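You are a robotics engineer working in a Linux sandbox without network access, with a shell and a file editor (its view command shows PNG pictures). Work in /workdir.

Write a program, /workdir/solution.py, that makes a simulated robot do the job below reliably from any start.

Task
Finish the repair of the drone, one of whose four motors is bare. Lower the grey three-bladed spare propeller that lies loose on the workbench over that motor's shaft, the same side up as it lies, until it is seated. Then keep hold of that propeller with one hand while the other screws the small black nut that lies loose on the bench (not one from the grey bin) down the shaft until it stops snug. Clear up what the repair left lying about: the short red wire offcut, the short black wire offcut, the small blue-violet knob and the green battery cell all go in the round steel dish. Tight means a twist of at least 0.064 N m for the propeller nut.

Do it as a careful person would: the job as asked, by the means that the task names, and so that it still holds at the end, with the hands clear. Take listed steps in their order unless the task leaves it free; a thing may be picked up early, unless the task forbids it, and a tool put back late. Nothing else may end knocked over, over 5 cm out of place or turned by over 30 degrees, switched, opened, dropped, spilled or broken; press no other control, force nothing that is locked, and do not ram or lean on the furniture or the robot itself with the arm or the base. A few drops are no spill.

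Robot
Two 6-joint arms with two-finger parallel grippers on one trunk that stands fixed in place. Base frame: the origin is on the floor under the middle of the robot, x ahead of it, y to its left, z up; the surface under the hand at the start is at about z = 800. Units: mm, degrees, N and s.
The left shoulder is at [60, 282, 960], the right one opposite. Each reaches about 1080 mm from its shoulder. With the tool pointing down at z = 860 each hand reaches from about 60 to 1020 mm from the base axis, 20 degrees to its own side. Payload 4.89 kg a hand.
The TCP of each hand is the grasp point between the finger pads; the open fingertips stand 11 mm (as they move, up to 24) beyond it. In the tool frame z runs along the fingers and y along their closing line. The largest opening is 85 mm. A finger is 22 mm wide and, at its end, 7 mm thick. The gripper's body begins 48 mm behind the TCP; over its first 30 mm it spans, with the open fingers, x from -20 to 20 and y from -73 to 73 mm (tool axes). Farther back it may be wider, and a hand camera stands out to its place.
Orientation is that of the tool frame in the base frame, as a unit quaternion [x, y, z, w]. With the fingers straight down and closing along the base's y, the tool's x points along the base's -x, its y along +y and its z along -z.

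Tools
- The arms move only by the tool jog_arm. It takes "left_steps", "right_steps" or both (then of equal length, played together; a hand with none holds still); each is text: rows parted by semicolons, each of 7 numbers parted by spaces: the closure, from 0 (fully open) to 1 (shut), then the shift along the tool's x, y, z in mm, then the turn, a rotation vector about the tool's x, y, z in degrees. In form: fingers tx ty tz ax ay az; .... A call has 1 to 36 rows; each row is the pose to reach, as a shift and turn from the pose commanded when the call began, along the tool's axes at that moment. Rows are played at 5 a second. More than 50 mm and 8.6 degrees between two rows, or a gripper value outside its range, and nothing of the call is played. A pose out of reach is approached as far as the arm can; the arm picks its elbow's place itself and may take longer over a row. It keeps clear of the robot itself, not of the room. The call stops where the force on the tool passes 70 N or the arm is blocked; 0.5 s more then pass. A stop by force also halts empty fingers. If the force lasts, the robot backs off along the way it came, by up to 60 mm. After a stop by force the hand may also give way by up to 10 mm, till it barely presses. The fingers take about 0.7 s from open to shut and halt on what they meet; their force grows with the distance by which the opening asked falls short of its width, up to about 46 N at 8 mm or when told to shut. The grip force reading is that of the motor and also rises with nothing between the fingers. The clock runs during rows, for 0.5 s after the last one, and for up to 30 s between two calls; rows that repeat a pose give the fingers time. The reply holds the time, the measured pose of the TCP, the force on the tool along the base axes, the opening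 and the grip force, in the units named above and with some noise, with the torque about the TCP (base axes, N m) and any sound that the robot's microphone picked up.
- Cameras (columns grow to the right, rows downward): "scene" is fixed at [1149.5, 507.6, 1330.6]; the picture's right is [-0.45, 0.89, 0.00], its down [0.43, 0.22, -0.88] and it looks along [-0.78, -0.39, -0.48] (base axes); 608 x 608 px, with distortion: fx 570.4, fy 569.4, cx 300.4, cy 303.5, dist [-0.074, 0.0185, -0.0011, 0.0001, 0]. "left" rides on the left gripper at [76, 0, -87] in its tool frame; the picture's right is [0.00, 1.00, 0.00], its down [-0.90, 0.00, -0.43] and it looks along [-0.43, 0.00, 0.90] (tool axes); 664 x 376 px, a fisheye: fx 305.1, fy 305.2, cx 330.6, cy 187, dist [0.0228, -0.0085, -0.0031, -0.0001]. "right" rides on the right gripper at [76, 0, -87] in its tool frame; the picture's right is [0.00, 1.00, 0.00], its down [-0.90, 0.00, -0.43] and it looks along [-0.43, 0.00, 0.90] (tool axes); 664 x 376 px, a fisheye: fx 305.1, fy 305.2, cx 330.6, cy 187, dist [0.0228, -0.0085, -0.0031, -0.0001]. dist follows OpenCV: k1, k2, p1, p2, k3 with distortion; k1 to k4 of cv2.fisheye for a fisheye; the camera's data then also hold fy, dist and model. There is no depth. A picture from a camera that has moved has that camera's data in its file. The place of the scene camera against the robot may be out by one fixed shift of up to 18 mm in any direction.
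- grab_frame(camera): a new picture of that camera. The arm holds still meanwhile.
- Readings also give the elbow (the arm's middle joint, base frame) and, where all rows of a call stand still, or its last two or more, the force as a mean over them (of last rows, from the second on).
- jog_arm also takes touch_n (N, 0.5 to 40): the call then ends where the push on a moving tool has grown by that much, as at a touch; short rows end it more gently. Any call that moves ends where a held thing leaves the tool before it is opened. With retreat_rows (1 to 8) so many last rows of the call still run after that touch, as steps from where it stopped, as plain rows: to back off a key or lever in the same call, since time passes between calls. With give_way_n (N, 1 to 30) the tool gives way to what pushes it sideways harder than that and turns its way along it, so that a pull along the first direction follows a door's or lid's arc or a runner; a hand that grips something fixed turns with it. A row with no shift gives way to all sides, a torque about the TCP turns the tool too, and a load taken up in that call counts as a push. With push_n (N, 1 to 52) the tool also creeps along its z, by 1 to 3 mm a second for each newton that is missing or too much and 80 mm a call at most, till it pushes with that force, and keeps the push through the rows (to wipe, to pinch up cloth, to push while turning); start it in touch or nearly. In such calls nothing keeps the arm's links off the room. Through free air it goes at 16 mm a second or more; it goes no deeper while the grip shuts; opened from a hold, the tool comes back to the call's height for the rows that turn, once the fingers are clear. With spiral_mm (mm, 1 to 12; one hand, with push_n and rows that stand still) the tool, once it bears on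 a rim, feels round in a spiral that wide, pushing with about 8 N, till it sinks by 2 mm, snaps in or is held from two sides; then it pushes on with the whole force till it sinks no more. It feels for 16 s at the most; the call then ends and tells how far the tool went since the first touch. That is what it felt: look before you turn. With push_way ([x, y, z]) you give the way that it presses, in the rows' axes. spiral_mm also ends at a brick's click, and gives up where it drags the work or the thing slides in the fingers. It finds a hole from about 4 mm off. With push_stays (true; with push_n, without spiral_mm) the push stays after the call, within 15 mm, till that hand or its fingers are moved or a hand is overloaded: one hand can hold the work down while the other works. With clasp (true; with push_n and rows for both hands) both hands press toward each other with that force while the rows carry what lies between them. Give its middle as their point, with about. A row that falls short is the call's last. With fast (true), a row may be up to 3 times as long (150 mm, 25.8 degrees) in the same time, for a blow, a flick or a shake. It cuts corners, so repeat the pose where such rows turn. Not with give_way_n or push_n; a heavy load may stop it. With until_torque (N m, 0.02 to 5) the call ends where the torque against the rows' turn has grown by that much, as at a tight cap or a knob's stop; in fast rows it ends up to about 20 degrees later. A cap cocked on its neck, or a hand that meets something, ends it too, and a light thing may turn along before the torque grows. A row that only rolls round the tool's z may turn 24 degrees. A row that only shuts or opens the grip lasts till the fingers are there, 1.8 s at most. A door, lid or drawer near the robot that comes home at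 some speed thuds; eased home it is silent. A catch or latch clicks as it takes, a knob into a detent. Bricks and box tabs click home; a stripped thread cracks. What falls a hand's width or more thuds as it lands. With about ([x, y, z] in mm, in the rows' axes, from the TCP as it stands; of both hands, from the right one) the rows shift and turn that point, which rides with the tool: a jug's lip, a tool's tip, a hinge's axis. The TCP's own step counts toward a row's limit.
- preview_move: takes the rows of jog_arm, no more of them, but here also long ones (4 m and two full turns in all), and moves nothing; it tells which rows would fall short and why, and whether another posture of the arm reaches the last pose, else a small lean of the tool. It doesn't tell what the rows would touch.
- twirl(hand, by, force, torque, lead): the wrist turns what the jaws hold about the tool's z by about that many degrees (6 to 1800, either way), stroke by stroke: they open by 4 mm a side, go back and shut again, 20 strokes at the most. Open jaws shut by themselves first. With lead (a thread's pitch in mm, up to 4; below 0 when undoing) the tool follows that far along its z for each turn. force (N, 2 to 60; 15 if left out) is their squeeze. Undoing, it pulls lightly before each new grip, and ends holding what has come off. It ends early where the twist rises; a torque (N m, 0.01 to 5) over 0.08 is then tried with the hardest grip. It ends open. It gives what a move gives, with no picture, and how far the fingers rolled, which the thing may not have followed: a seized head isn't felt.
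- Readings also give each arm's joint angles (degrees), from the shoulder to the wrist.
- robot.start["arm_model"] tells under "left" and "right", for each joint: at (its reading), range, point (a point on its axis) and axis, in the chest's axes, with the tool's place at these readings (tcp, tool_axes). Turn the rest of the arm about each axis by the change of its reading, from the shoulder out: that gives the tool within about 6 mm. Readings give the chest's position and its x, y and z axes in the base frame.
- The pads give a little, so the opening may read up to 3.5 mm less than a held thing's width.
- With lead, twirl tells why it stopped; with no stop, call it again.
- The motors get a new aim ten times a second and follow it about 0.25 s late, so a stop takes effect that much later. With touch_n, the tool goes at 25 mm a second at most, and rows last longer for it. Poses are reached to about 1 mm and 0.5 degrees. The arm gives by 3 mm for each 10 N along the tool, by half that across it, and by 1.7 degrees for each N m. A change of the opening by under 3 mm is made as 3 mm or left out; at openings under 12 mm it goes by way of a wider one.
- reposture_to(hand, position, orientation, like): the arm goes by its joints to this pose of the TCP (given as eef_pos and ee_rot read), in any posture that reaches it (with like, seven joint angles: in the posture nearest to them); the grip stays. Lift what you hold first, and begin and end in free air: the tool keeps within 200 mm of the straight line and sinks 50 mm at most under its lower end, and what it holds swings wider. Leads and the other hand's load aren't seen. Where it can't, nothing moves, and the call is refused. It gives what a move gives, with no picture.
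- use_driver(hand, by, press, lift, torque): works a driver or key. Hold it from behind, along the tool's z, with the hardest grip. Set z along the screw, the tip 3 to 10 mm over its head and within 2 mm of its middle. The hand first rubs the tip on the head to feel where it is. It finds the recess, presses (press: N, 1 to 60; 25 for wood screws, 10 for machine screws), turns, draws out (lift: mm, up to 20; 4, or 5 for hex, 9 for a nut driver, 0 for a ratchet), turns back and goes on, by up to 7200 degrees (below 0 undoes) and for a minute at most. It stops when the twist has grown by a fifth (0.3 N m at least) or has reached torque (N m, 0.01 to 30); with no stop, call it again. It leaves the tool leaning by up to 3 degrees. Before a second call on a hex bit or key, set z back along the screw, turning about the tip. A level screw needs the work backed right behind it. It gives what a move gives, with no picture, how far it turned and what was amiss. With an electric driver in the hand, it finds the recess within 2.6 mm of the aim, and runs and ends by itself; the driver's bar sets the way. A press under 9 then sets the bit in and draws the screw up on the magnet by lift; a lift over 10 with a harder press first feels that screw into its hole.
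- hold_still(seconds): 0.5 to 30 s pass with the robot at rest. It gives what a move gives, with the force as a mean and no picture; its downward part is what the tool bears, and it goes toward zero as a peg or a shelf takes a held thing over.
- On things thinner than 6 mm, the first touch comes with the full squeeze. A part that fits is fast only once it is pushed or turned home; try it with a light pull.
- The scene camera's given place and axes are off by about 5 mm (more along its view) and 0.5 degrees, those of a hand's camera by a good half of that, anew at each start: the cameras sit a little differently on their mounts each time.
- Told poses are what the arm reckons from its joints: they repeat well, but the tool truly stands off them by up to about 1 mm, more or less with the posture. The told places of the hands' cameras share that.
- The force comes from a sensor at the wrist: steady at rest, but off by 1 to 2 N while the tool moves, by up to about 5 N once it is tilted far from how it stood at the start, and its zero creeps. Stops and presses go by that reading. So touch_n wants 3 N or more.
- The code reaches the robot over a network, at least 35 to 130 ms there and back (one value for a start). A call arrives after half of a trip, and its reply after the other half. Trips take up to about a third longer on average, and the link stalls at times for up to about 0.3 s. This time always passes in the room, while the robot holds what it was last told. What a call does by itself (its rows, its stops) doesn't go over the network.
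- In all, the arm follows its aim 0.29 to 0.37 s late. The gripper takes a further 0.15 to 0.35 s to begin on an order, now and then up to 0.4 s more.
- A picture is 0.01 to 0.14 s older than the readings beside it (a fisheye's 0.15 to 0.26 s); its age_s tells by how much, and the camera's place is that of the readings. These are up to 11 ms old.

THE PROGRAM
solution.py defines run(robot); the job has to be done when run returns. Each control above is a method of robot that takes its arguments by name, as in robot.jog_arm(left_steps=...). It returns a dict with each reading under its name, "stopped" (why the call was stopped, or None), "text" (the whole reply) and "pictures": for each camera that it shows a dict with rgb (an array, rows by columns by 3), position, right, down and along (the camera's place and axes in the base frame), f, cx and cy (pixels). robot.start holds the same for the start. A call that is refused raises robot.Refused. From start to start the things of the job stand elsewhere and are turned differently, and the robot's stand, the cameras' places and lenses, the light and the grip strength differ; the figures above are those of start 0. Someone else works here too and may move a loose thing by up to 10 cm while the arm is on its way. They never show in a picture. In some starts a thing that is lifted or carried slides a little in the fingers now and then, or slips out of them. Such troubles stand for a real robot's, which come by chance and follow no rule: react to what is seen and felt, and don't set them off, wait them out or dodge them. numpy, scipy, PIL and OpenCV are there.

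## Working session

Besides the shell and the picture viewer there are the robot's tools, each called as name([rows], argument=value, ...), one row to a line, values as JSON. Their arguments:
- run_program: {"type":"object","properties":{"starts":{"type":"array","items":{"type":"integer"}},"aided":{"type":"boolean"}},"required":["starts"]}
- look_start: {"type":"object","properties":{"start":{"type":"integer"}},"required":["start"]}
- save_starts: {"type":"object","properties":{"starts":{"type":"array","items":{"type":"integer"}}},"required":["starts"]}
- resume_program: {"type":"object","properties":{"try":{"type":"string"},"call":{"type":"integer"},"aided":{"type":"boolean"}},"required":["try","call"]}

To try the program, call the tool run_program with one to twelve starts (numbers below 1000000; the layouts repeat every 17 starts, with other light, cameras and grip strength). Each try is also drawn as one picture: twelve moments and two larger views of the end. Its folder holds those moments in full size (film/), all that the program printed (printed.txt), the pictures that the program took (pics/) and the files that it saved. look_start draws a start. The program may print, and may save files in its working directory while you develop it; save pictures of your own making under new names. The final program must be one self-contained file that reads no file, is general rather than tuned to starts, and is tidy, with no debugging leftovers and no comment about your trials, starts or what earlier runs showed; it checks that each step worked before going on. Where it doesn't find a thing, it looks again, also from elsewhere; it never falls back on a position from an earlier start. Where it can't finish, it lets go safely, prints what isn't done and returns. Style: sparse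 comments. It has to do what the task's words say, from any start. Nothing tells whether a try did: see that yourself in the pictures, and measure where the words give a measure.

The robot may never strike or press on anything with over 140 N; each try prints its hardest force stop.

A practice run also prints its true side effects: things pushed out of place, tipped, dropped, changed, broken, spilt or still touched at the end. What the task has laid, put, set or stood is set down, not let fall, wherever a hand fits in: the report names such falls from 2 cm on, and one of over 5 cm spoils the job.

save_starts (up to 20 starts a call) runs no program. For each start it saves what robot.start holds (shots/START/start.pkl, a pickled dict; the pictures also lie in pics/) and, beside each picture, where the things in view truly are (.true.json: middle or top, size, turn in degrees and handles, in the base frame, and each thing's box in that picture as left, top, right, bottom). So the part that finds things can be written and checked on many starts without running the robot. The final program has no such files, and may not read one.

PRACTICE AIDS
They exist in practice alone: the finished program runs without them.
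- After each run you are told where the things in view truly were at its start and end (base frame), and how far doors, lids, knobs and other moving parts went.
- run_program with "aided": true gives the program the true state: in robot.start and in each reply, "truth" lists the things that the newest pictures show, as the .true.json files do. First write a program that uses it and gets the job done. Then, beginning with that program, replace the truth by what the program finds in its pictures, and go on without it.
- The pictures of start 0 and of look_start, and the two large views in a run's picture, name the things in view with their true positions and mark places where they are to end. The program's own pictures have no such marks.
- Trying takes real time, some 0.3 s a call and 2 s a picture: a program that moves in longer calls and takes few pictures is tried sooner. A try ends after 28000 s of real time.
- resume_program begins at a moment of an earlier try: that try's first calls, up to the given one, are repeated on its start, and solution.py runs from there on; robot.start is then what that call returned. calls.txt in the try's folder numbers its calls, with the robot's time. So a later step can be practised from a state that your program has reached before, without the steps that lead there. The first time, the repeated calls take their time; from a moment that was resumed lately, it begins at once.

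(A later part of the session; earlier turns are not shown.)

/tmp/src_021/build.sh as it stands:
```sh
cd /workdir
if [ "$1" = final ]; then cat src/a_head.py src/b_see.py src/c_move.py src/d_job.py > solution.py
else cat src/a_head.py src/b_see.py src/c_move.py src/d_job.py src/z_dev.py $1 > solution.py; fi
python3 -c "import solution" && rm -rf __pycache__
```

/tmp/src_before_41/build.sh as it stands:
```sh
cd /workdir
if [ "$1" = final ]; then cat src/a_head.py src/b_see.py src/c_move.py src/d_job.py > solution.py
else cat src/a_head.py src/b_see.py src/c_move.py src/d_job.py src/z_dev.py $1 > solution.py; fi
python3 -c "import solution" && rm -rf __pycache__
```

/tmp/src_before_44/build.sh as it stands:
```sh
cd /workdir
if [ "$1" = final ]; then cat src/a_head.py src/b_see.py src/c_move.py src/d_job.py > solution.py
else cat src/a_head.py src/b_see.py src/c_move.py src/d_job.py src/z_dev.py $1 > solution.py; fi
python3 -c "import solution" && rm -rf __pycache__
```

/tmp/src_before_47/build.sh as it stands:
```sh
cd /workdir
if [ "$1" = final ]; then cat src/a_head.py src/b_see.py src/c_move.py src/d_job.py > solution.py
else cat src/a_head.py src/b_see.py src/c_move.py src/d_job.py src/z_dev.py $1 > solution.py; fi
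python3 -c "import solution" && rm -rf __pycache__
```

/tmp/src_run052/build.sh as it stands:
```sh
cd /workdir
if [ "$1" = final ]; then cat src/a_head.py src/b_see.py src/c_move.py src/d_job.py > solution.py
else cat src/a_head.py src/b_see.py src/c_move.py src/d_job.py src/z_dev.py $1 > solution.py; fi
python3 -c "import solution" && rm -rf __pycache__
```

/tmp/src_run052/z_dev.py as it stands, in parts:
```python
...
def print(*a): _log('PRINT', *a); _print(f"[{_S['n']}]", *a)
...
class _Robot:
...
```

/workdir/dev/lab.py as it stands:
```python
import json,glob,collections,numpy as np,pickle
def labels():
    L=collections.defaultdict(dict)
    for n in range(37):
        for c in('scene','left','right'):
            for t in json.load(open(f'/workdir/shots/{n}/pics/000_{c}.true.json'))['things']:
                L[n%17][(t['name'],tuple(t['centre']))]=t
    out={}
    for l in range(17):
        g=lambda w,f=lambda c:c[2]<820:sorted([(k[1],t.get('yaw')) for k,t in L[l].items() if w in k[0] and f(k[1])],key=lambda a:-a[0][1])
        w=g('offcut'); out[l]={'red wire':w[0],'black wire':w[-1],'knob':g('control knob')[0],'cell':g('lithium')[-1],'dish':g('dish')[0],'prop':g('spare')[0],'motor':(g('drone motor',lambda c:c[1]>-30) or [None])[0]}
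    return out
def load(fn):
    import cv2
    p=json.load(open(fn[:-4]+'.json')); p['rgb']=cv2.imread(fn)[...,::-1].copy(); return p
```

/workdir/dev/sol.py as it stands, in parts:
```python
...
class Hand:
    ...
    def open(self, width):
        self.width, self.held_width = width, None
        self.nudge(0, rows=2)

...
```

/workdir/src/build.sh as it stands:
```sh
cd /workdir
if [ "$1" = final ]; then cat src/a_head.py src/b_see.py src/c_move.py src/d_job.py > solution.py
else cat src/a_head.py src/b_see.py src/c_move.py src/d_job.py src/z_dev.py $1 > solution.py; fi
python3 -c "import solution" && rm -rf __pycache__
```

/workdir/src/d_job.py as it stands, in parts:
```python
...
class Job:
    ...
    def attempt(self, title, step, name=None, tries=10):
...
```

```bash
cd /workdir && cat src/b_see.py; cat src/z_dev.py
```

```text
# ---------------------------------------------------------------- seeing

class View:
    """A picture from a hand camera. mount corrects the camera's told place and axes."""

    def __init__(self, picture, mount):
        self.picture = picture
        told = Rotation.from_matrix(np.array([picture[k] for k in ('right', 'down', 'along')]).T).as_matrix()
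        self.origin = np.array(picture['position']) + told @ mount[:3]
        self.axes = told @ Rotation.from_rotvec(mount[3:], degrees=True).as_matrix()
        height = self.origin[2] - BENCH
        self.half = 1.1 * height
        self.step = self.half / 300
        self.centre = self.origin + 0.3 * height * self.axes[:, 2]

    def pixel(self, points):
        p = self.picture
        q = (points - self.origin) @ self.axes
        r = np.hypot(q[..., 0], q[..., 1]) + 1e-9
        t = np.arctan2(r, q[..., 2])
        t = t * np.polyval([*p['dist'][::-1], 1.0], t * t)
        return q[..., :2] * (t / r)[..., None] * [p['f'], p['fy']] + [p['cx'], p['cy']]

    def slide(self, points, z):
        """Where the lines of sight through the points cross the height z."""
        rays = points - self.origin
        return self.origin + rays * ((z - self.origin[2]) / np.minimum(rays[..., 2:], -1e-3))

    def plan(self, centre, half, step, z):
        """The picture as a plan at the height z (rows along x), and where it holds anything."""
        ticks = np.arange(-half, half + 1e-6, step)
        x, y = np.meshgrid(centre[0] + ticks, centre[1] + ticks, indexing='ij')
        uv = self.pixel(np.stack([x, y, np.full_like(x, z)], -1)).astype(np.float32)
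        rgb = np.asarray(self.picture['rgb'])
        seen = ((uv > 2) & (uv < np.array(rgb.shape[1::-1]) - 3)).all(-1)
        image = cv2.remap(rgb, uv[..., 0], uv[..., 1], cv2.INTER_CUBIC, borderMode=cv2.BORDER_REPLICATE)
        return image.astype(np.float32), seen

    @cached_property
    def tint(self):
        """The plan of the bench with colours as shares of the bare bench's; 0 out of view."""
        image, seen = self.plan(self.centre, self.half, self.step, BENCH)
        image = cv2.GaussianBlur(image, (0, 0), 0.7)
        light = image.mean(2)
        usual = np.median(image[seen & (light >= np.percentile(light[seen], 55))], axis=0)
        share = image / usual
        smooth = cv2.morphologyEx(share.mean(2), cv2.MORPH_GRADIENT, np.ones((7, 7))) < 0.13
        bare = (seen & smooth & (share.min(2) > 0.6) & (np.ptp(share, axis=2) < 0.12)).astype(np.float32)
        spread = 15 / self.step
        weight = cv2.GaussianBlur(bare, (0, 0), spread)[..., None] + 0.002
        local = (cv2.GaussianBlur(share * bare[..., None], (0, 0), spread) + 0.002) / weight
        return share / local * seen[..., None]

    @cached_property
    def colours(self):
        r, g, b = np.moveaxis(self.tint, 2, 0)
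        return {
            'red': r - np.maximum(g, b) > 0.14,
            'green': (g - r > 0.14) & (g - b > 0.04),
            'violet': (b - np.maximum(r, g) > 0.16) & (np.abs(g - r) < 0.35 * (b - r)),
            'dark': (self.tint.max(2) < 0.62) & (np.ptp(self.tint, axis=2) < 0.16),
        }

    @cached_property
    def open_bench(self):
        """Distance to the edge of the bare bench; below 0 where the bench is hidden."""
        light = cv2.GaussianBlur(self.tint.mean(2), (0, 0), 1.0)
        relief = cv2.morphologyEx(light, cv2.MORPH_GRADIENT, np.ones((3, 3)))
        taken = (relief > 0.055) | (np.abs(light - 1) > 0.2) | (np.ptp(self.tint, axis=2) > 0.12)
        taken = cv2.morphologyEx(patches(taken, 40 / self.step ** 2), cv2.MORPH_CLOSE, disc(7 / self.step))
        taken = 1 - patches(taken == 0, 3000 / self.step ** 2)
        return (cv2.distanceTransform(1 - taken, cv2.DIST_L2, 3)
                - cv2.distanceTransform(taken, cv2.DIST_L2, 3)) * self.step

    def room(self, points):
        """Free room round points that have bare bench behind them."""
        cells = (self.slide(points, BENCH)[..., :2] - self.centre[:2] + self.half) / self.step
        room = ndimage.map_coordinates(self.open_bench, np.moveaxis(cells, -1, 0), order=1, cval=-50)
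        nearness = (self.origin[2] - points[..., 2]) / (self.origin[2] - BENCH)
        return np.where(nearness > 0.1, room * nearness, -50)

    def place_of(self, cell, z):
        return self.slide(at_height(self.centre[:2] - self.half + np.asarray(cell) * self.step, BENCH), z)

    def steep(self, place):
        return apart(place, self.origin) < self.origin[2] - place[2]

    def things(self, name):
        """Blobs of this kind's colour and size that lie by themselves on the bench."""
        kind = KINDS[name]
        mask = cv2.morphologyEx(self.colours[kind.colour].astype(np.uint8), cv2.MORPH_CLOSE,
                                disc(1.5 / self.step))
        count, labels, stats, _ = cv2.connectedComponentsWithStats(mask)
        plain = (np.abs(self.tint.mean(2) - 1) < 0.25) & (np.ptp(self.tint, axis=2) < 0.12)
        found = []
        for k in range(1, count):
            if not 30 < stats[k, cv2.CC_STAT_AREA] * self.step ** 2 < 2200:
                continue
            blob = ndimage.binary_fill_holes(labels == k)
            cells = np.argwhere(blob)
            axis = np.linalg.eigh(np.cov(cells.T))[1][:, 1]
            length = (np.ptp(cells @ axis) + 1) * self.step
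            thickness = len(cells) * self.step ** 2 / length
            place = self.place_of(cells.mean(0), BENCH + kind.height)
            if (kind.length[0] < length < kind.length[1] and kind.thickness[0] < thickness < kind.thickness[1]
                    and self.steep(place)):
                away = cv2.distanceTransform((~blob).astype(np.uint8), cv2.DIST_L2, 3) * self.step
                alone = plain[(away > 3) & (away < 10)].mean()
                if alone > kind.alone:
                    found.append(Sighting(place, bearing(axis), alone))
        return found


def disc(radius):
    n = 2 * max(1, int(round(radius))) + 1
    return cv2.getStructuringElement(cv2.MORPH_ELLIPSE, (n, n))


def patches(mask, least):
    """The parts of a mask that have at least so many cells."""
    _, labels, stats, _ = cv2.connectedComponentsWithStats(mask.astype(np.uint8))
    return (mask & (stats[labels, cv2.CC_STAT_AREA] >= least)).astype(np.uint8)


def square(half, step):
    ticks = np.arange(-int(half / step), int(half / step) + 1) * step
    return np.meshgrid(ticks, ticks, indexing='ij')


def correlate(image, kernel):
    return cv2.filter2D(image.astype(np.float32), -1, kernel.astype(np.float32))


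def summit(scores, centre, half, step, z):
    """The best place within half of the middle of a square map of scores, and its score."""
    rim = int(round((len(scores) - 1) / 2 - half / step))
    inner = scores[rim:-rim, rim:-rim]
    i, j = np.array(np.unravel_index(np.argmax(inner), inner.shape)) + rim
    top = scores[i, j]
    sides = np.array([[scores[i - 1, j], scores[i + 1, j]], [scores[i, j - 1], scores[i, j + 1]]])
    nudge = 0.5 * (sides[:, 0] - sides[:, 1]) / np.minimum(sides.sum(1) - 2 * top, -1e-9)
    cell = np.array([i, j]) + np.clip(nudge, -1, 1) - (len(scores) - 1) / 2
    return at_height(centre[:2] + cell * step, z), float(top)


def slopes(view, centre, half, step, z, faint, grey_only=False):
    """Brightness gradients as complex numbers, levelled to about 1 where well above faint."""
    image, seen = view.plan(centre, half, step, z)
    if grey_only:
        share = cv2.GaussianBlur(image, (0, 0), 1.0) / np.percentile(view.picture['rgb'], 70, axis=(0, 1))
        coloured = np.ptp(share, axis=2) > 0.3 * share.max(2) + 0.06
        seen &= cv2.dilate(coloured.astype(np.uint8), disc(5 / step)) == 0
    gx, gy = np.gradient(cv2.GaussianBlur(image.mean(2), (0, 0), 1.0) / step)
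    return (gx + 1j * gy) / (np.hypot(gx, gy) + faint) * seen


def doubled(field):
    return field * field / (np.abs(field) + 1e-9)


def agreement(field, kernel):
    return correlate(field.real, kernel.real) + correlate(field.imag, kernel.imag)


def find_circles(view, centre, half, rings, step=0.2, faint=20, grey_only=False):
    """Edges on one upright axis, each (radius, z, 1 if brighter outside, -1 if darker, 0 if either)."""
    reach = max(ring[0] for ring in rings) + 6 * step
    x, y = square(reach, step)
    outward = np.exp(1j * np.arctan2(y, x))
    scores = 0
    for radius, z, sign in rings:
        field = slopes(view, centre, half + reach, step, z, faint, grey_only)
        band = np.exp(-0.5 * ((np.hypot(x, y) - radius) / (1.5 * step)) ** 2)
        kernel = outward * band / band.sum()
        scores += sign * agreement(field, kernel) if sign else agreement(doubled(field), doubled(kernel))
    place, score = summit(scores / len(rings), centre, half, step, rings[0][1])
    return Sighting(place, 0.0, score)


def find_rotor(views, centre, half, z, step=2.0):
    """The outline of three blades at the height z."""
    field = sum(doubled(slopes(view, centre, half + 90, step, z, 3)) for view in views) / len(views)
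    x, y = square(86, step)
    best = Sighting(centre, 0.0, -1.0)
    for angle in np.arange(0, 120, 1.25 * step):
        scores = []
        for blade in np.radians(angle + np.array([0, 120, 240])):
            along, across = x * np.cos(blade) + y * np.sin(blade), y * np.cos(blade) - x * np.sin(blade)
            edge = np.abs(across) - np.interp(along, [20, 35, 55, 80], [7.5, 8.7, 8, 6])
            outline = np.exp(-0.5 * (edge / 1.3) ** 2) * ((along > 20) & (along < 80))
            scores.append(agreement(field, -np.exp(2j * blade) * outline / outline.sum()))
        place, score = summit((np.mean(scores, 0) + np.min(scores, 0)) / 2, centre, half, step, z)
        if score > best.score:
            best = Sighting(place, float(angle), score)
    return best


def find_spokes(view, centre, half, step=0.3):
    """The six bright spokes on top of a bare motor."""
    image, seen = view.plan(centre, half + 20, step, MOTOR_TOP)
    light = image.mean(2) / np.percentile(np.asarray(view.picture['rgb']), 75)
    light = np.minimum(light, 1.0) * seen
    x, y = square(19, step)
    best = Sighting(centre, 0.0, -1.0)
    for angle in np.arange(0, 60, 10 * step):
        scores = 0
        for spoke in np.radians(angle + np.arange(0, 360, 60)):
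            along, across = x * np.cos(spoke) + y * np.sin(spoke), y * np.cos(spoke) - x * np.sin(spoke)
            ridge = (1 - (across / 0.9) ** 2) * np.exp(-0.5 * (across / 0.9) ** 2) * ((along > 7.5) & (along < 15))
            ridge -= np.abs(ridge) * ridge.sum() / np.abs(ridge).sum()
            scores += np.sqrt(np.maximum(correlate(light, ridge / np.abs(ridge).sum()), 0)) / 6
        place, score = summit(scores, centre, half, step, MOTOR_TOP)
        if score > best.score:
            best = Sighting(place, float(angle), score)
    return best


def find_dish(view, centre, half):
    rings = [(DISH_RADIUS, DISH_RIM, 0), (FLOOR_RADIUS, DISH_FLOOR, 0)]
    return find_circles(view, centre, half, rings, step=1.0, faint=2, grey_only=True)


def find_hub(view, centre, half, faint=20):
    return find_circles(view, centre, half, [(6.85, centre[2], 0), (2.5, centre[2], 0)], faint=faint)


def find_shaft_top(view, centre, half):
    return find_circles(view, centre, half, [(2.4, SHAFT_TOP, -1)], faint=60)


def spot(view, name, near, within, leniency=1.0):
    """The named thing, if the view shows it that near to a place."""
    if name in KINDS:
        found = [thing for thing in view.things(name) if apart(thing.place, near) < within]
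        return min(found, key=lambda thing: apart(thing.place, near), default=None)
    if name == 'motor':
        best, least = find_spokes(view, near, within, 0.3 if within < 30 else 0.6), 0.25
    elif name == 'propeller':
        best, least = find_rotor([view], near, within, BENCH + 5, 1.0 if within < 30 else 2.0), 0.38
    else:
        best, least = find_dish(view, near, within), 0.38
    return best if best.score > leniency * least else None


def nut_top(views, place):
    """The way from a loose nut's flange to its top, by the outline that fits the views best."""
    around, middle = heading(np.arange(0, 360, 15.0)), at_height(place, BENCH + 4)
    turns = Rotation.from_euler('yz', [(0, 0), (180, 0), *((95, yaw) for yaw in range(0, 360, 15))], degrees=True)
    body = np.concatenate([radius * around + z * UP for radius, z in NUT_OUTLINE])
    bodies, misfits = middle + body @ turns.inv().as_matrix(), np.zeros(len(turns))
    for view in views:
        if spot(view, 'nut', place, 5):
            light = view.plan(middle, 10, 0.1, middle[2])[0].mean(2)
            dark = patches(light < np.percentile(light, (3, 60)) @ (0.6, 0.4), 1000)
            outline = (0.1 * np.argwhere(dark) @ around[:, :2].T).max(0, initial=-30)
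            error = (view.slide(bodies, middle[2]) @ around.T).max(1) - outline
            # The lowest two harmonics are only blur and place.
            misfits += (np.abs(np.fft.rfft(error)[:, 2:6]) ** 2).sum(1)
    return turns[np.argmin(misfits)].apply(UP)


def nut_in_fingers(view, place, axes, depth):
    """Where along the tool's x the held nut darkens the gap between the pads, and how clearly."""
    x = np.arange(-20, 20, 0.1)
    points = place + np.stack(np.meshgrid(x, [-1.0, 0.0, 1.0], [depth], indexing='ij'), -1)[:, :, 0] @ axes.T
    uv = view.pixel(points).astype(np.float32)
    rgb = np.asarray(view.picture['rgb'])
    light = cv2.remap(rgb, uv[..., 0], uv[..., 1], cv2.INTER_CUBIC).mean((1, 2)) / np.percentile(rgb, 75)
    rise = ndimage.gaussian_filter1d(light, 6, order=1) * 20
    middles, halves = np.meshgrid(np.arange(-9, 9, 0.1), np.arange(5.5, 7.3, 0.1))
    near, far = np.interp(middles + halves, x, rise), -np.interp(middles - halves, x, rise)
    best = np.argmax(near + far)
    return float(middles.flat[best]), float(min(near.flat[best], far.flat[best]))


# ==== DEV TAIL
import time as _t, functools as _f, traceback as _tb
np.set_printoptions(precision=2, suppress=True, linewidth=200)
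_S = {'n': 0, 'truth': [], 'clock': 0}
def _short(x):
    if isinstance(x, Sighting): return f'S({x.place} a{x.angle:.0f} s{x.score:.2f})'
    if isinstance(x, np.ndarray):
        if x.shape == (3, 3): return f'yaw{wrap(bearing(x[:,1])-90):.0f}/lean{np.degrees(np.arcsin(x[2,0])):.0f}'
        return str(x) if x.size < 9 else 'arr'
    if isinstance(x, (tuple, list)): return '(' + ','.join(_short(i) for i in x[:6]) + ')'
    if isinstance(x, (float, np.floating)): return f'{x:.2f}'
    if isinstance(x, (str, int, bool, np.bool_, type(None))): return str(x)
    return '_'
_print = print
def _log(*a):
    with open('log.txt', 'a') as f: _print(f"[{_S['n']} {_S['clock']:.0f}s]", *a, file=f)
def print(*a): _log('PRINT', *a); _print(f"[{_S['n']}]", *a)
def _trace(owner, name, args=True):
    fn = owner[name] if isinstance(owner, dict) else getattr(owner, name)
    @_f.wraps(fn)
    def w(*a, **k):
        r = fn(*a, **k); _log(name, _short([x for x in a if isinstance(x, str)]) if args else '', '->', _short(r)); return r
    owner.__setitem__(name, w) if isinstance(owner, dict) else setattr(owner, name, w)
for _n in ('find_spokes', 'find_rotor', 'find_dish', 'find_hub', 'find_shaft_top', 'nut_in_fingers', 'nut_top'): _trace(globals(), _n)
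for _n in ('agreed', 'roomiest', 'aim_hub', 'aim_nut', 'lower_onto_shaft', 'lies_in_dish', 'attempt', 'nut_is_on_shaft', 'lies_free', 'hub_in_reach', 'draw_out', 'bring_back', 'open_spot'): _trace(Job, _n)
_cal = Hand.calibrate
def _c(self, marks):
    r = _cal(self, marks)
    e = [View(v.picture, self.mount).pixel(at_height(r, p[2])) - v.pixel(p) for v, p in marks]
    _log('calibrate', self.side, self.mount, r, 'n', len(marks), 'res', np.abs(e).max().round(2)); return r
Hand.calibrate = _c
_crowd = Job.crowding
def _cr(self, *a, **k):
    r = _crowd(self, *a, **k)
    if not _S.get('quiet'): _log('crowding min/median/max', _short((r.min(), np.median(r), r.max())))
    return r
Job.crowding = _cr
_carry = Job.carry
def _ca(self, hand, *a):
    _S['quiet'] = True; _log('carry from', hand.place)
    try: _carry(self, hand, *a)
    finally: _S['quiet'] = False
    _log('carry to', hand.place)
Job.carry = _ca
class _Robot:
    def __init__(s, r): s.r = r; s.start = r.start; s.Refused = r.Refused
    def __getattr__(s, name):
        def call(**k):
            r = getattr(s.r, name)(**k); _S['n'] += 1; _S['clock'] = r.get('clock', _S['clock'])
            if name == 'preview_move':
                if 'short' in r['text']: _log('  preview', r['text'].split(':')[2].split(';')[0])
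                return r
            if r.get('truth') and name == 'grab_frame':
                t = [(q['name'][-9:], *[round(c) for c in q['centre']], q.get('yaw'), q.get('tilt')) for q in r['truth']
                     if any(w in q['name'] for w in ('spare', 'offcut', 'control knob', 'lithium', 'dish', 'propeller'))]
                new = [q for q in t if q not in _S['truth']]; _S['truth'] += new
                if new: _log('TRUTH', new)
            if name != 'grab_frame':
                h = k.get('hand') or ('left' if 'left_steps' in k else 'right')
                ex = [l for l in r['text'].split('\n') if l and not l.startswith(('left', 'right', 'chest', 'clock'))]
                opt = {a: b for a, b in k.items() if not a.endswith('steps') and a not in ('push_way', 'hand')}
                opt.pop('fast', 0)
                if ex or opt or r[h + '_eef_pos'][2] < 925:
                    _log(' ', h[0], opt or '', r[h + '_eef_pos'], 'F', r[h + '_force'], 'op', r[h + '_opening'], *ex)
            return r
        return call
def run(robot):
    t0 = _t.time(); Job(_Robot(robot)).run(); print('real', round(_t.time() - t0), 'cpu', round(_t.process_time()), 'clock', _S['clock'])
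```

```bash
cd /workdir && ls runs | tail -20; ls runs/052_start517 runs/052_start517/film; ls runs/052_start517/pics | head -150 | tr '\n' ' '; echo; cat runs/052_start517/printed.txt; sed -n 165,245p runs/052_start517/calls.txt | cut -c1-170
```

```text
051_start504
051_start505
051_start506
051_start507
051_start508
051_start509
051_start510
051_start511
052_start512
052_start513
052_start514
052_start515
052_start516
052_start517
052_start518
052_start519
052_start520
052_start521
052_start522
052_start523
runs/052_start517:
calls.txt
film
film.png
pics
printed.txt
solution.py

runs/052_start517/film:
00_0s.png
01_35s.png
02_64s.png
03_109s.png
04_137s.png
05_178s.png
06_296s.png
07_438s.png
08_545s.png
09_672s.png
10_873s.png
11_1051s.png
000_left.json 000_left.png 000_right.json 000_right.png 000_scene.json 000_scene.png 003_left.json 003_left.png 006_left.json 006_left.png 008_left.json 008_left.png 010_left.json 010_left.png 014_right.json 014_right.png 016_right.json 016_right.png 019_right.json 019_right.png 026_left.json 026_left.png 029_left.json 029_left.png 034_left.json 034_left.png 039_left.json 039_left.png 045_left.json 045_left.png 051_left.json 051_left.png 056_left.json 056_left.png 060_left.json 060_left.png 065_left.json 065_left.png 070_left.json 070_left.png 085_left.json 085_left.png 110_left.json 110_left.png 113_left.json 113_left.png 117_left.json 117_left.png 120_left.json 120_left.png 125_left.json 125_left.png 129_left.json 129_left.png 147_left.json 147_left.png 173_right.json 173_right.png 176_right.json 176_right.png 181_right.json 181_right.png 184_right.json 184_right.png 187_right.json 187_right.png 191_right.json 191_right.png 197_right.json 197_right.png 210_right.json 210_right.png 214_right.json 214_right.png 217_right.json 217_right.png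 220_right.json 220_right.png 223_right.json 223_right.png 226_right.json 226_right.png 229_right.json 229_right.png 232_right.json 232_right.png 235_right.json 235_right.png 238_right.json 238_right.png 243_right.json 243_right.png 247_right.json 247_right.png 252_right.json 252_right.png 255_right.json 255_right.png 258_right.json 258_right.png 261_right.json 261_right.png 266_right.json 266_right.png 270_right.json 270_right.png 275_right.json 275_right.png 278_right.json 278_right.png 281_right.json 281_right.png 284_right.json 284_right.png 287_right.json 287_right.png 291_right.json 291_right.png 294_right.json 294_right.png 297_right.json 297_right.png 300_right.json 300_right.png 303_right.json 303_right.png 306_right.json 306_right.png 309_right.json 309_right.png 312_right.json 312_right.png 315_right.json 315_right.png 318_right.json 318_right.png 321_right.json 321_right.png 326_right.json 326_right.png 329_right.json 329_right.png 332_right.json 332_right.png 339_right.json 339_right.png 342_right.json 342_right.png 345_right.json 345_right.png 
The nut is down after 5.9 turns; the twist at the wrist rose to the torque asked for (0.12 N m).
put the red wire in the dish: it slipped out of the fingers
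put the red wire in the dish: the right hand did not get there (stopped in row 10 (right hand): the force on the tool changed by as much as was asked; the commanded pose now lies on the row's line, as far along as the tool got)
put the red wire in the dish: the right hand did not get there (stopped in row 10 (right hand): the force on the tool changed by as much as was asked; the commanded pose now lies on the row's line, as far along as the tool got)
put the red wire in the dish: it is nowhere to be seen
put the red wire in the dish: it is nowhere to be seen
put the red wire in the dish: it is nowhere to be seen
put the red wire in the dish: it is nowhere to be seen
put the red wire in the dish: it is nowhere to be seen
put the red wire in the dish: it is nowhere to be seen
put the red wire in the dish: it is nowhere to be seen
NOT DONE: put the red wire in the dish
165 436.0 s jog_arm
166 438.1 s jog_arm
167 438.2 s grab_frame
168 441.3 s jog_arm
169 442.6 s jog_arm
170 445.0 s jog_arm
171 447.3 s jog_arm
172 449.3 s jog_arm
173 449.4 s preview_move
174 450.1 s preview_move
175 454.7 s jog_arm
176 456.6 s jog_arm
177 458.3 s jog_arm
178 458.4 s preview_move
179 460.6 s jog_arm
180 460.7 s grab_frame
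181 461.1 s preview_move
182 463.6 s jog_arm
183 463.7 s grab_frame
184 464.2 s preview_move
185 466.7 s jog_arm
186 466.7 s grab_frame
187 468.2 s preview_move
188 470.3 s jog_arm
189 470.3 s grab_frame
190 470.8 s preview_move
191 472.7 s jog_arm
192 472.7 s grab_frame
193 473.2 s preview_move
194 475.2 s jog_arm
195 475.3 s grab_frame
196 475.8 s preview_move
197 477.4 s jog_arm
198 477.5 s grab_frame
199 478.0 s preview_move
200 479.7 s jog_arm
201 479.8 s grab_frame
202 480.2 s preview_move
203 481.7 s jog_arm
204 481.7 s grab_frame
205 482.2 s preview_move
206 484.6 s jog_arm
207 484.7 s grab_frame
208 485.2 s preview_move
209 487.6 s jog_arm
210 489.7 s jog_arm
211 489.8 s grab_frame
212 491.1 s preview_move
213 494.0 s jog_arm
214 496.0 s jog_arm
215 496.1 s grab_frame
216 499.3 s jog_arm
217 501.1 s jog_arm
218 501.2 s preview_move
219 502.9 s jog_arm
220 503.0 s grab_frame
221 503.5 s preview_move
222 505.9 s jog_arm
223 506.0 s grab_frame
224 506.6 s preview_move
225 509.0 s jog_arm
226 509.1 s grab_frame
227 509.6 s preview_move
228 512.1 s jog_arm
229 512.2 s grab_frame
230 512.6 s preview_move
231 515.1 s jog_arm
232 517.2 s jog_arm
233 517.2 s grab_frame
234 518.4 s preview_move
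235 521.2 s jog_arm
236 523.3 s jog_arm
237 523.4 s grab_frame
238 526.8 s jog_arm
239 528.6 s jog_arm
240 528.7 s preview_move
241 530.4 s jog_arm
242 530.5 s grab_frame
243 531.0 s preview_move
244 533.5 s jog_arm
245 533.6 s grab_frame
```

```bash
cd /workdir && cat runs/052_start522/printed.txt; sed -n 95,170p runs/052_start522/calls.txt | cut -c1-170; cat dev/crop.py; cat dev/ed.py; cat /tmp/p.py; cat dev/lg.sh
```

```text
screw down the nut: it slipped out of the fingers
screw down the nut: something is in the way
The nut is down after 6.0 turns; the twist at the wrist rose to the torque asked for (0.12 N m).
95 175.3 s grab_frame
96 175.9 s preview_move
97 178.3 s jog_arm
98 180.4 s jog_arm
99 180.5 s grab_frame
100 182.0 s preview_move
101 183.9 s jog_arm
102 186.0 s jog_arm
103 186.1 s grab_frame
104 189.2 s jog_arm
105 190.4 s jog_arm
106 191.5 s jog_arm
107 193.0 s jog_arm
108 194.9 s jog_arm
109 196.9 s jog_arm
110 197.7 s preview_move
111 198.9 s jog_arm
112 200.5 s jog_arm
113 201.8 s jog_arm
114 203.5 s jog_arm
115 205.0 s jog_arm
116 207.2 s jog_arm
117 208.7 s jog_arm
118 210.2 s jog_arm
119 210.3 s preview_move
120 212.4 s jog_arm
121 214.1 s jog_arm
122 214.1 s grab_frame
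123 214.8 s preview_move
124 217.2 s jog_arm
125 217.3 s grab_frame
126 217.9 s preview_move
127 220.3 s jog_arm
128 222.4 s jog_arm
129 222.5 s grab_frame
130 224.4 s preview_move
131 227.3 s jog_arm
132 229.4 s jog_arm
133 229.5 s grab_frame
134 232.6 s jog_arm
135 233.8 s jog_arm
136 235.3 s jog_arm
137 237.0 s jog_arm
138 239.1 s jog_arm
139 239.3 s preview_move
140 239.9 s preview_move
141 244.2 s jog_arm
142 245.9 s jog_arm
143 247.7 s jog_arm
144 249.0 s jog_arm
145 253.3 s jog_arm
146 255.5 s jog_arm
147 257.8 s jog_arm
148 259.5 s jog_arm
149 260.8 s jog_arm
150 262.8 s jog_arm
151 264.7 s jog_arm
152 266.4 s jog_arm
153 268.7 s jog_arm
154 270.3 s jog_arm
155 271.8 s jog_arm
156 271.9 s preview_move
157 273.4 s jog_arm
158 275.2 s jog_arm
159 275.3 s grab_frame
160 276.0 s preview_move
161 278.7 s jog_arm
162 278.8 s grab_frame
163 279.4 s preview_move
164 281.8 s jog_arm
165 283.9 s jog_arm
166 284.0 s grab_frame
167 286.1 s preview_move
168 289.0 s jog_arm
169 291.1 s jog_arm
170 291.2 s grab_frame
import sys,glob,json,numpy as np,cv2
sys.path.insert(0,'/workdir/dev')
from lab import load
from sol import *
def pics(run,side=None):
    return sorted(glob.glob(f'/workdir/runs/{run}/pics/*_{side or "*t"}.png'))
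def crops(run,side,P,half,px=200,near=160,lo=0,hi=9999):
    out=[]
    for fn in pics(run,side):
        k=int(fn.split('/')[-1].split('_')[0]); p=load(fn)
        if lo<=k<=hi and apart(p['position'],P)<near:
            v=View(p,np.zeros(6)); u=v.pixel(np.array(P,float)); s=half*305/np.linalg.norm(v.origin-P)
            if not(0<u[0]<664 and 0<u[1]<376): continue
            M=np.array([[px/2/s,0,px/2-u[0]*px/2/s],[0,px/2/s,px/2-u[1]*px/2/s]])
            im=cv2.warpAffine(p['rgb'],M,(px,px),flags=cv2.INTER_CUBIC)[...,::-1].copy()
            cv2.putText(im,str(k),(2,14),0,.5,(0,0,255),1); out.append(im)
    return out
def sheet(ims,fn,n=6):
    ims=ims+[ims[0]*0]*(-len(ims)%n); cv2.imwrite('/workdir/v/'+fn,np.vstack([np.hstack(ims[i:i+n]) for i in range(0,len(ims),n)]))
def sub(fn, a, b):
    s=open(fn).read(); assert s.count(a)==1,(fn,s.count(a),a); open(fn,'w').write(s.replace(a,b))
def between(fn, a, b, new):
    s=open(fn).read(); i=s.index(a); j=s.index(b,i); open(fn,'w').write(s[:i]+new+s[j:])
A,B,C,D,Z=['/workdir/src/'+n+'.py' for n in('a_head','b_see','c_move','d_job','z_dev')]
import sys; sys.path.insert(0,'/workdir/dev')
from ed import *
sub(D, '"""Tells whether the nut came to a stop."""', '"""Tells how the nut came to a stop, if it did."""')
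sub(D, "        return bool(stopped)\n", "        return stopped\n")
sub(D, """            if self.turn_nut(1080):
                if eased or self.nut_turns > THREAD_TURNS - 1.5:
                    return
""", """            stopped = self.turn_nut(1080)
            if stopped:
                if eased or self.nut_turns > THREAD_TURNS - 1.5:
                    print(f'The nut is down after {self.nut_turns:.1f} turns; {stopped} ({TIGHT} N m).')
                    return
""")
sub(B, "((z - self.origin[2]) / rays[..., 2:])", "((z - self.origin[2]) / np.minimum(rays[..., 2:], -1e-3))")
# usage: lg.sh run from to
awk -v a=$2 -v b=$3 '{n=substr($1,2)+0; if(n>=a&&n<=b)print}' /workdir/runs/$1/log.txt | grep -v "find_spokes\|crowding" | sed "s/the force on the tool changed.*/TOUCH/; s/stopped in row [0-9]* (\(left\|right\) hand)://; s/{'touch_n': \([0-9]*\)}/t\1/; s/{'by': 1080.*0.8}/twirl/; s/; the commanded.*//" | cut -c1-${4:-190}
```

```bash
cd /workdir && python3 - <<'E'
import cv2,numpy as np
ims=[cv2.imread(f'runs/052_start517/pics/{k}_right.png') for k in (226,238,243,247,261,266,270,275)]
for im,k in zip(ims,(226,238,243,247,261,266,270,275)): cv2.putText(im,str(k),(5,20),0,.7,(0,0,255),2)
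cv2.imwrite('v/a.png',np.vstack([np.hstack(ims[i:i+2]) for i in range(0,8,2)]))
E
ls runs/052_start522/pics | grep png | tr '\n' ' '; ls runs/052_start522/film
```

```text
000_left.png 000_right.png 000_scene.png 003_left.png 006_left.png 008_left.png 010_left.png 014_right.png 016_right.png 019_right.png 024_left.png 028_left.png 033_left.png 038_left.png 044_left.png 050_left.png 055_left.png 059_left.png 064_left.png 069_left.png 083_left.png 105_left.png 109_left.png 112_left.png 116_left.png 120_left.png 125_left.png 146_left.png 150_left.png 154_left.png 159_left.png 188_left.png 191_left.png 196_left.png 200_left.png 217_left.png 239_right.png 242_right.png 246_right.png 249_right.png 253_right.png 257_right.png 261_right.png 271_right.png 278_right.png 281_right.png 284_right.png 288_right.png 293_right.png 302_right.png 309_right.png 312_right.png 316_right.png 320_right.png 324_right.png 333_right.png 341_right.png 344_right.png 347_right.png 351_right.png 355_right.png 364_right.png 372_right.png 00_0s.png
01_35s.png
02_56s.png
03_85s.png
04_120s.png
05_154s.png
06_193s.png
07_239s.png
08_299s.png
09_454s.png
10_576s.png
11_683s.png
```

View /workdir/v/a.png

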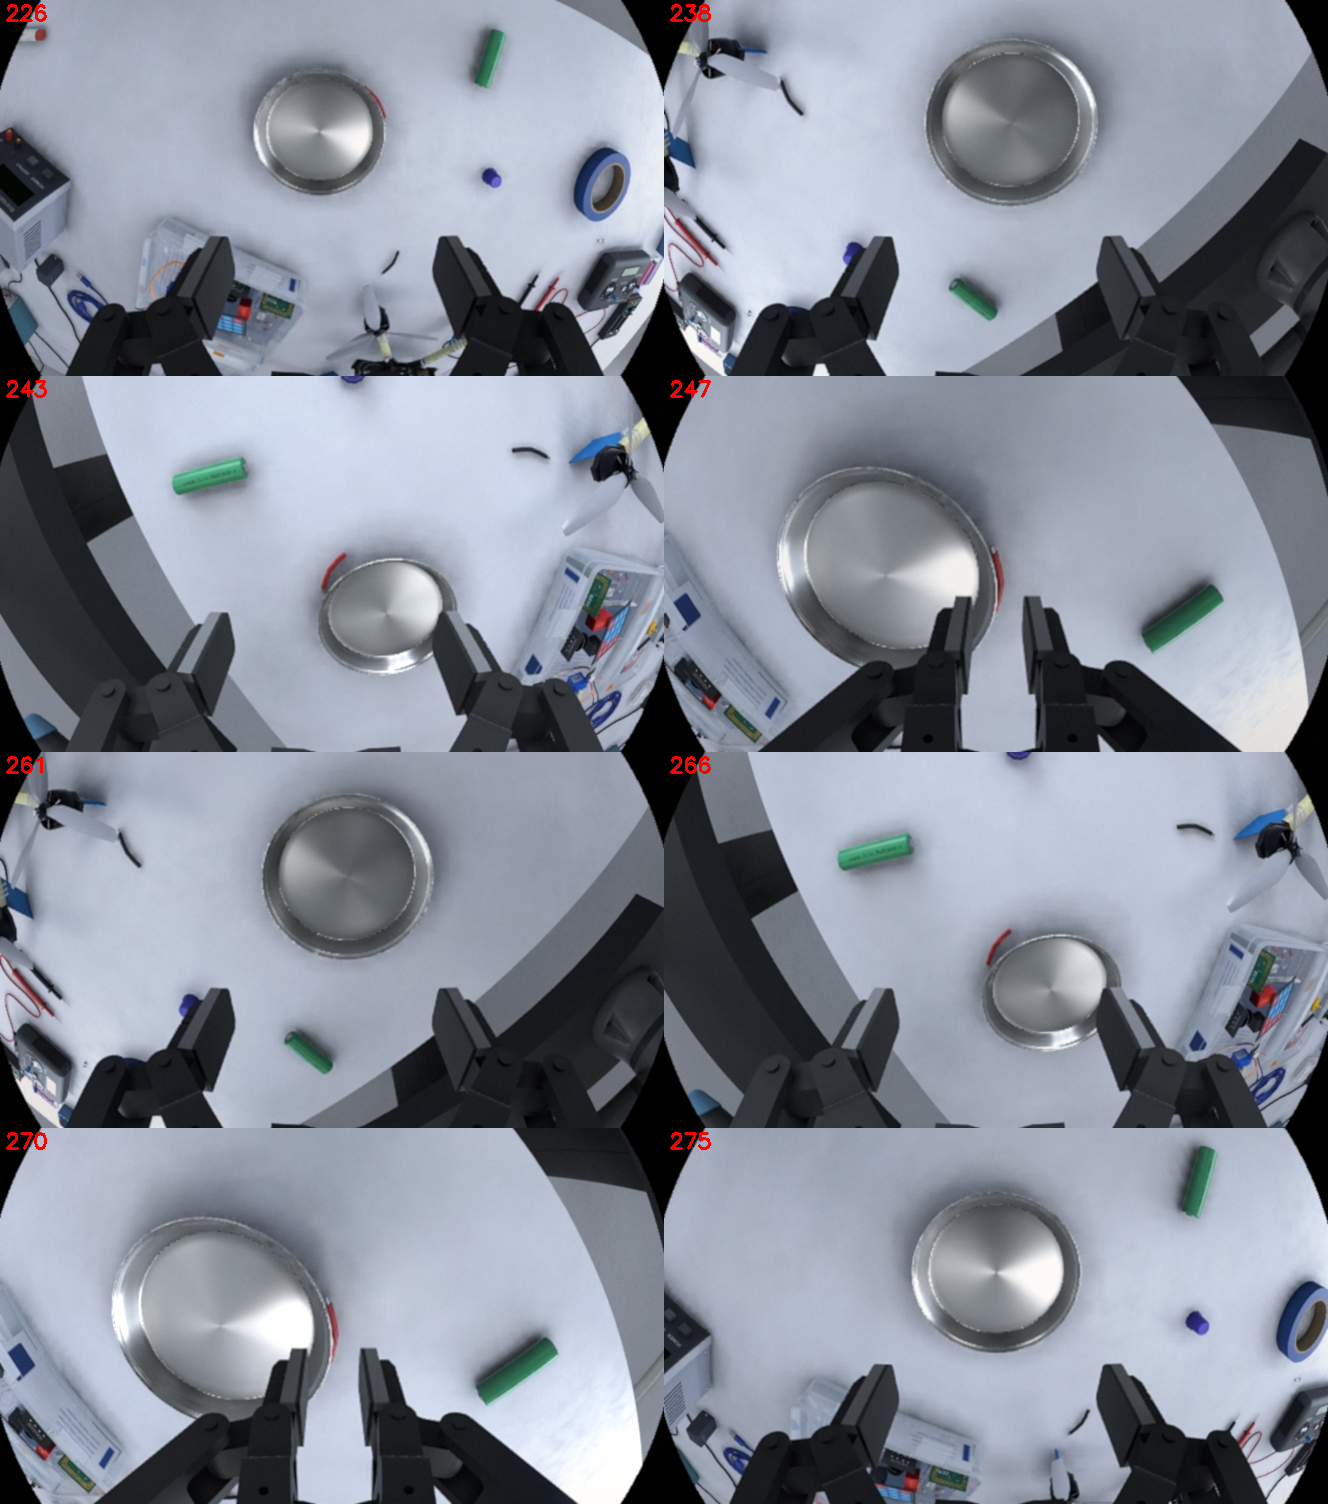

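```bash
cd /workdir && python3 - <<'E'
import cv2,numpy as np,json
ks=(3,6,146,150,159,188,191,200)
ims=[cv2.imread(f'runs/052_start522/pics/{k:03d}_left.png') for k in ks]
for im,k in zip(ims,ks):
    cv2.putText(im,str(k),(5,20),0,.7,(0,0,255),2)
    j=json.load(open(f'runs/052_start522/pics/{k:03d}_left.json')); print(k,np.round(j['position']),np.round(j['along'],2))
cv2.imwrite('v/a.png',np.vstack([np.hstack(ims[i:i+2]) for i in range(0,8,2)]))
E
ls shots | tr '\n' ' '; ls shots/0 shots/0/pics; cat dev/lab.py | head -40
```

```text
3 [ 323.  340. 1177.] [ 0.43  0.   -0.9 ]
6 [ 504.  290. 1126.] [ 0.43  0.   -0.9 ]
146 [ 462.  101. 1046.] [ 0.4  -0.18 -0.9 ]
150 [ 515. -121. 1047.] [ 0.01  0.43 -0.9 ]
159 [437.   1. 963.] [ 0.43 -0.   -0.9 ]
188 [ 453.   42. 1047.] [ 0.37 -0.23 -0.9 ]
191 [ 569.  -67. 1047.] [-0.04  0.43 -0.9 ]
200 [480.  54. 963.] [ 0.43  0.   -0.9 ]
0 1 10 11 12 13 14 15 16 17 18 19 2 20 21 22 23 24 25 26 27 28 29 3 30 31 32 33 34 35 36 4 5 6 7 8 9 shots/0:
pics
start.pkl

shots/0/pics:
000_left.json
000_left.png
000_left.true.json
000_right.json
000_right.png
000_right.true.json
000_scene.json
000_scene.png
000_scene.true.json
import json,glob,collections,numpy as np,pickle
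def labels():
    L=collections.defaultdict(dict)
    for n in range(37):
        for c in('scene','left','right'):
            for t in json.load(open(f'/workdir/shots/{n}/pics/000_{c}.true.json'))['things']:
                L[n%17][(t['name'],tuple(t['centre']))]=t
    out={}
    for l in range(17):
        g=lambda w,f=lambda c:c[2]<820:sorted([(k[1],t.get('yaw')) for k,t in L[l].items() if w in k[0] and f(k[1])],key=lambda a:-a[0][1])
        w=g('offcut'); out[l]={'red wire':w[0],'black wire':w[-1],'knob':g('control knob')[0],'cell':g('lithium')[-1],'dish':g('dish')[0],'prop':g('spare')[0],'motor':(g('drone motor',lambda c:c[1]>-30) or [None])[0]}
    return out
def load(fn):
    import cv2
    p=json.load(open(fn[:-4]+'.json')); p['rgb']=cv2.imread(fn)[...,::-1].copy(); return p
```

View /workdir/v/a.png

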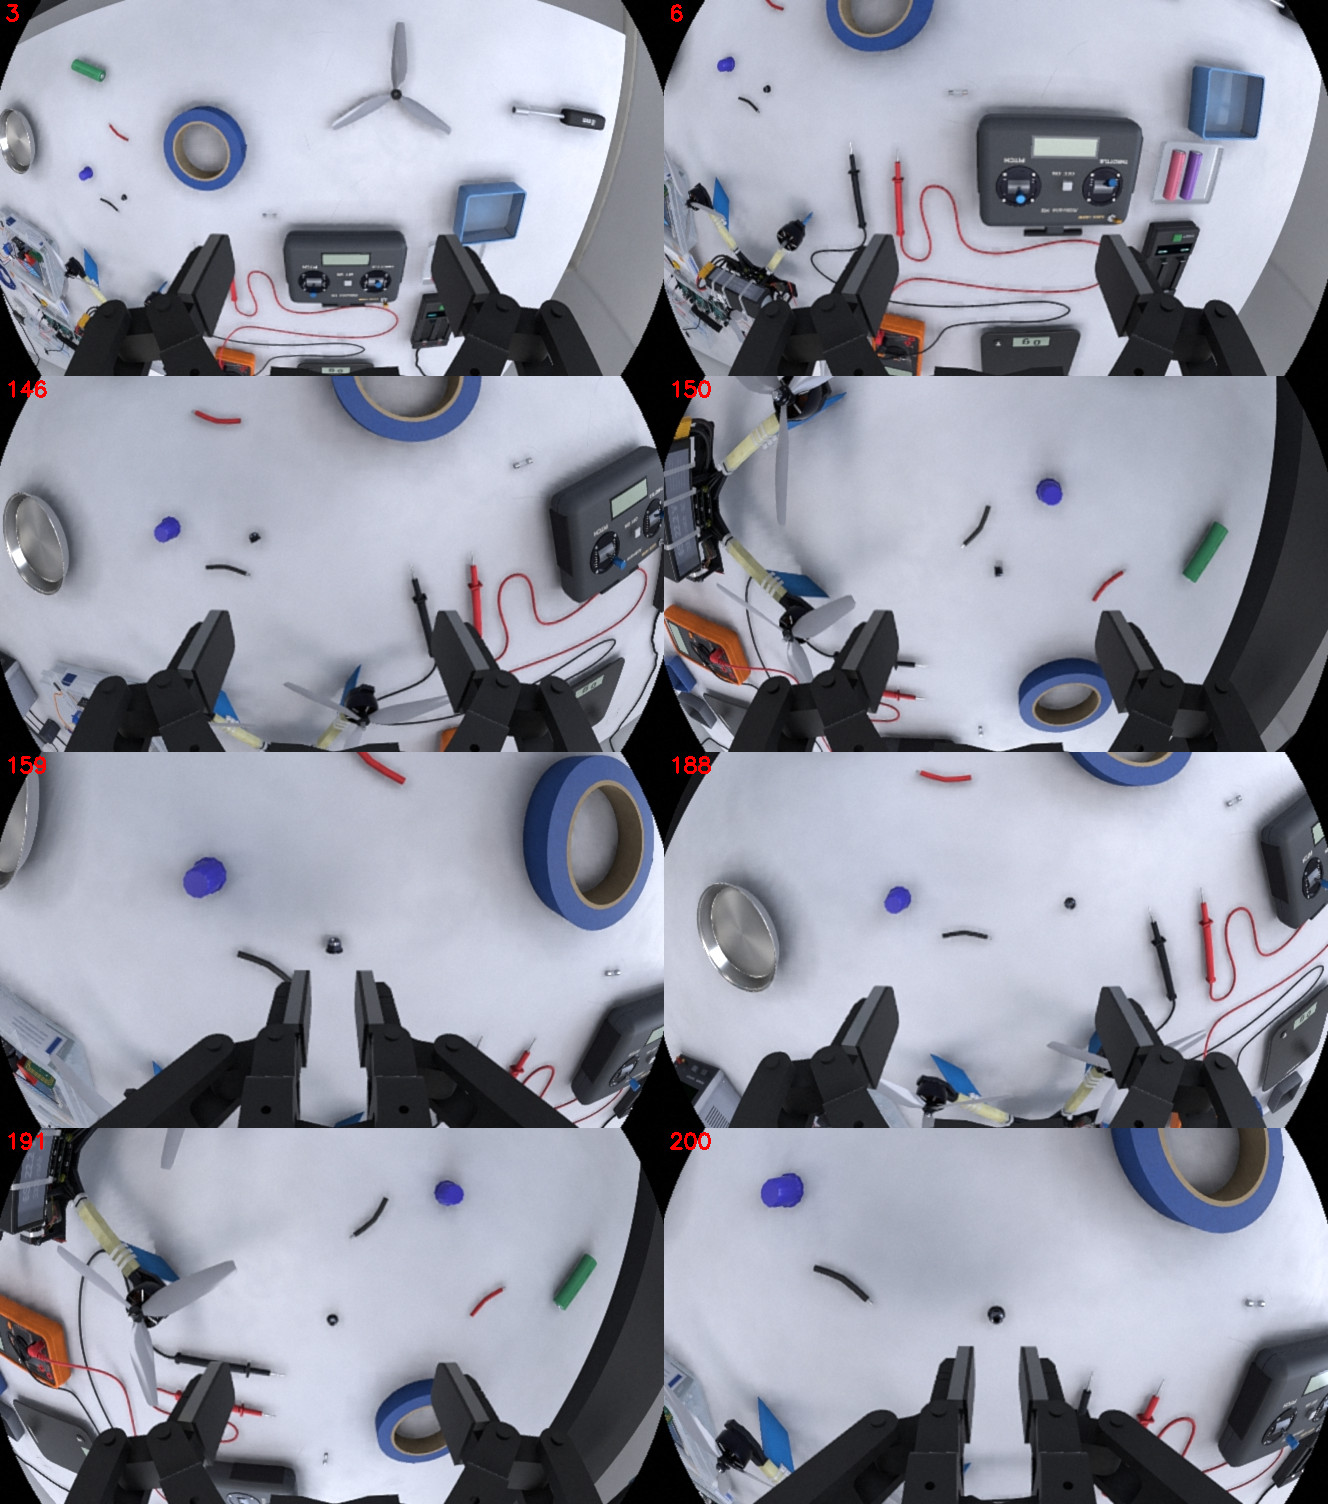

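```bash
cd /workdir && cat > dev/e27.py <<'E'


def run(robot):
    job = Job(_Robot(robot))
    job.attempt('look over the bench', job.survey)
    job.attempt('fit the propeller', job.fit_propeller, 'propeller')
    def stop(): raise SystemExit
    job.hold_propeller = stop
    with suppress(SystemExit):
        job.attempt('screw down the nut', job.fit_nut, 'nut')
E
sh src/build.sh dev/e27.py; python3 - <<'E'
import sys; sys.path.insert(0,'/workdir/dev')
from lab import *
L=labels()
for l,d in L.items():
    c=np.array(d['dish'][0][:2]); print(l,c.round(),{k:int(np.linalg.norm(np.array(d[k][0][:2])-c)) for k in('red wire','black wire','knob','cell')})
E
```

```text
0 [ 481. -291.] {'red wire': 295, 'black wire': 252, 'knob': 235, 'cell': 262}
1 [ 538. -263.] {'red wire': 318, 'black wire': 205, 'knob': 204, 'cell': 248}
2 [ 479. -269.] {'red wire': 312, 'black wire': 212, 'knob': 142, 'cell': 182}
3 [ 478. -317.] {'red wire': 241, 'black wire': 150, 'knob': 200, 'cell': 202}
4 [ 381. -343.] {'red wire': 280, 'black wire': 167, 'knob': 161, 'cell': 255}
5 [ 382. -226.] {'red wire': 279, 'black wire': 248, 'knob': 241, 'cell': 158}
6 [ 496. -175.] {'red wire': 242, 'black wire': 136, 'knob': 104, 'cell': 155}
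7 [ 519. -254.] {'red wire': 324, 'black wire': 204, 'knob': 213, 'cell': 199}
8 [ 447. -132.] {'red wire': 259, 'black wire': 225, 'knob': 184, 'cell': 157}
9 [ 432. -298.] {'red wire': 237, 'black wire': 208, 'knob': 120, 'cell': 188}
10 [ 409. -256.] {'red wire': 257, 'black wire': 168, 'knob': 146, 'cell': 184}
11 [ 498. -249.] {'red wire': 315, 'black wire': 237, 'knob': 249, 'cell': 175}
12 [ 396. -252.] {'red wire': 273, 'black wire': 252, 'knob': 198, 'cell': 251}
13 [ 471. -312.] {'red wire': 330, 'black wire': 264, 'knob': 243, 'cell': 227}
14 [ 403. -358.] {'red wire': 322, 'black wire': 199, 'knob': 244, 'cell': 212}
15 [ 447. -347.] {'red wire': 268, 'black wire': 170, 'knob': 199, 'cell': 236}
16 [ 444. -211.] {'red wire': 238, 'black wire': 258, 'knob': 173, 'cell': 127}
```

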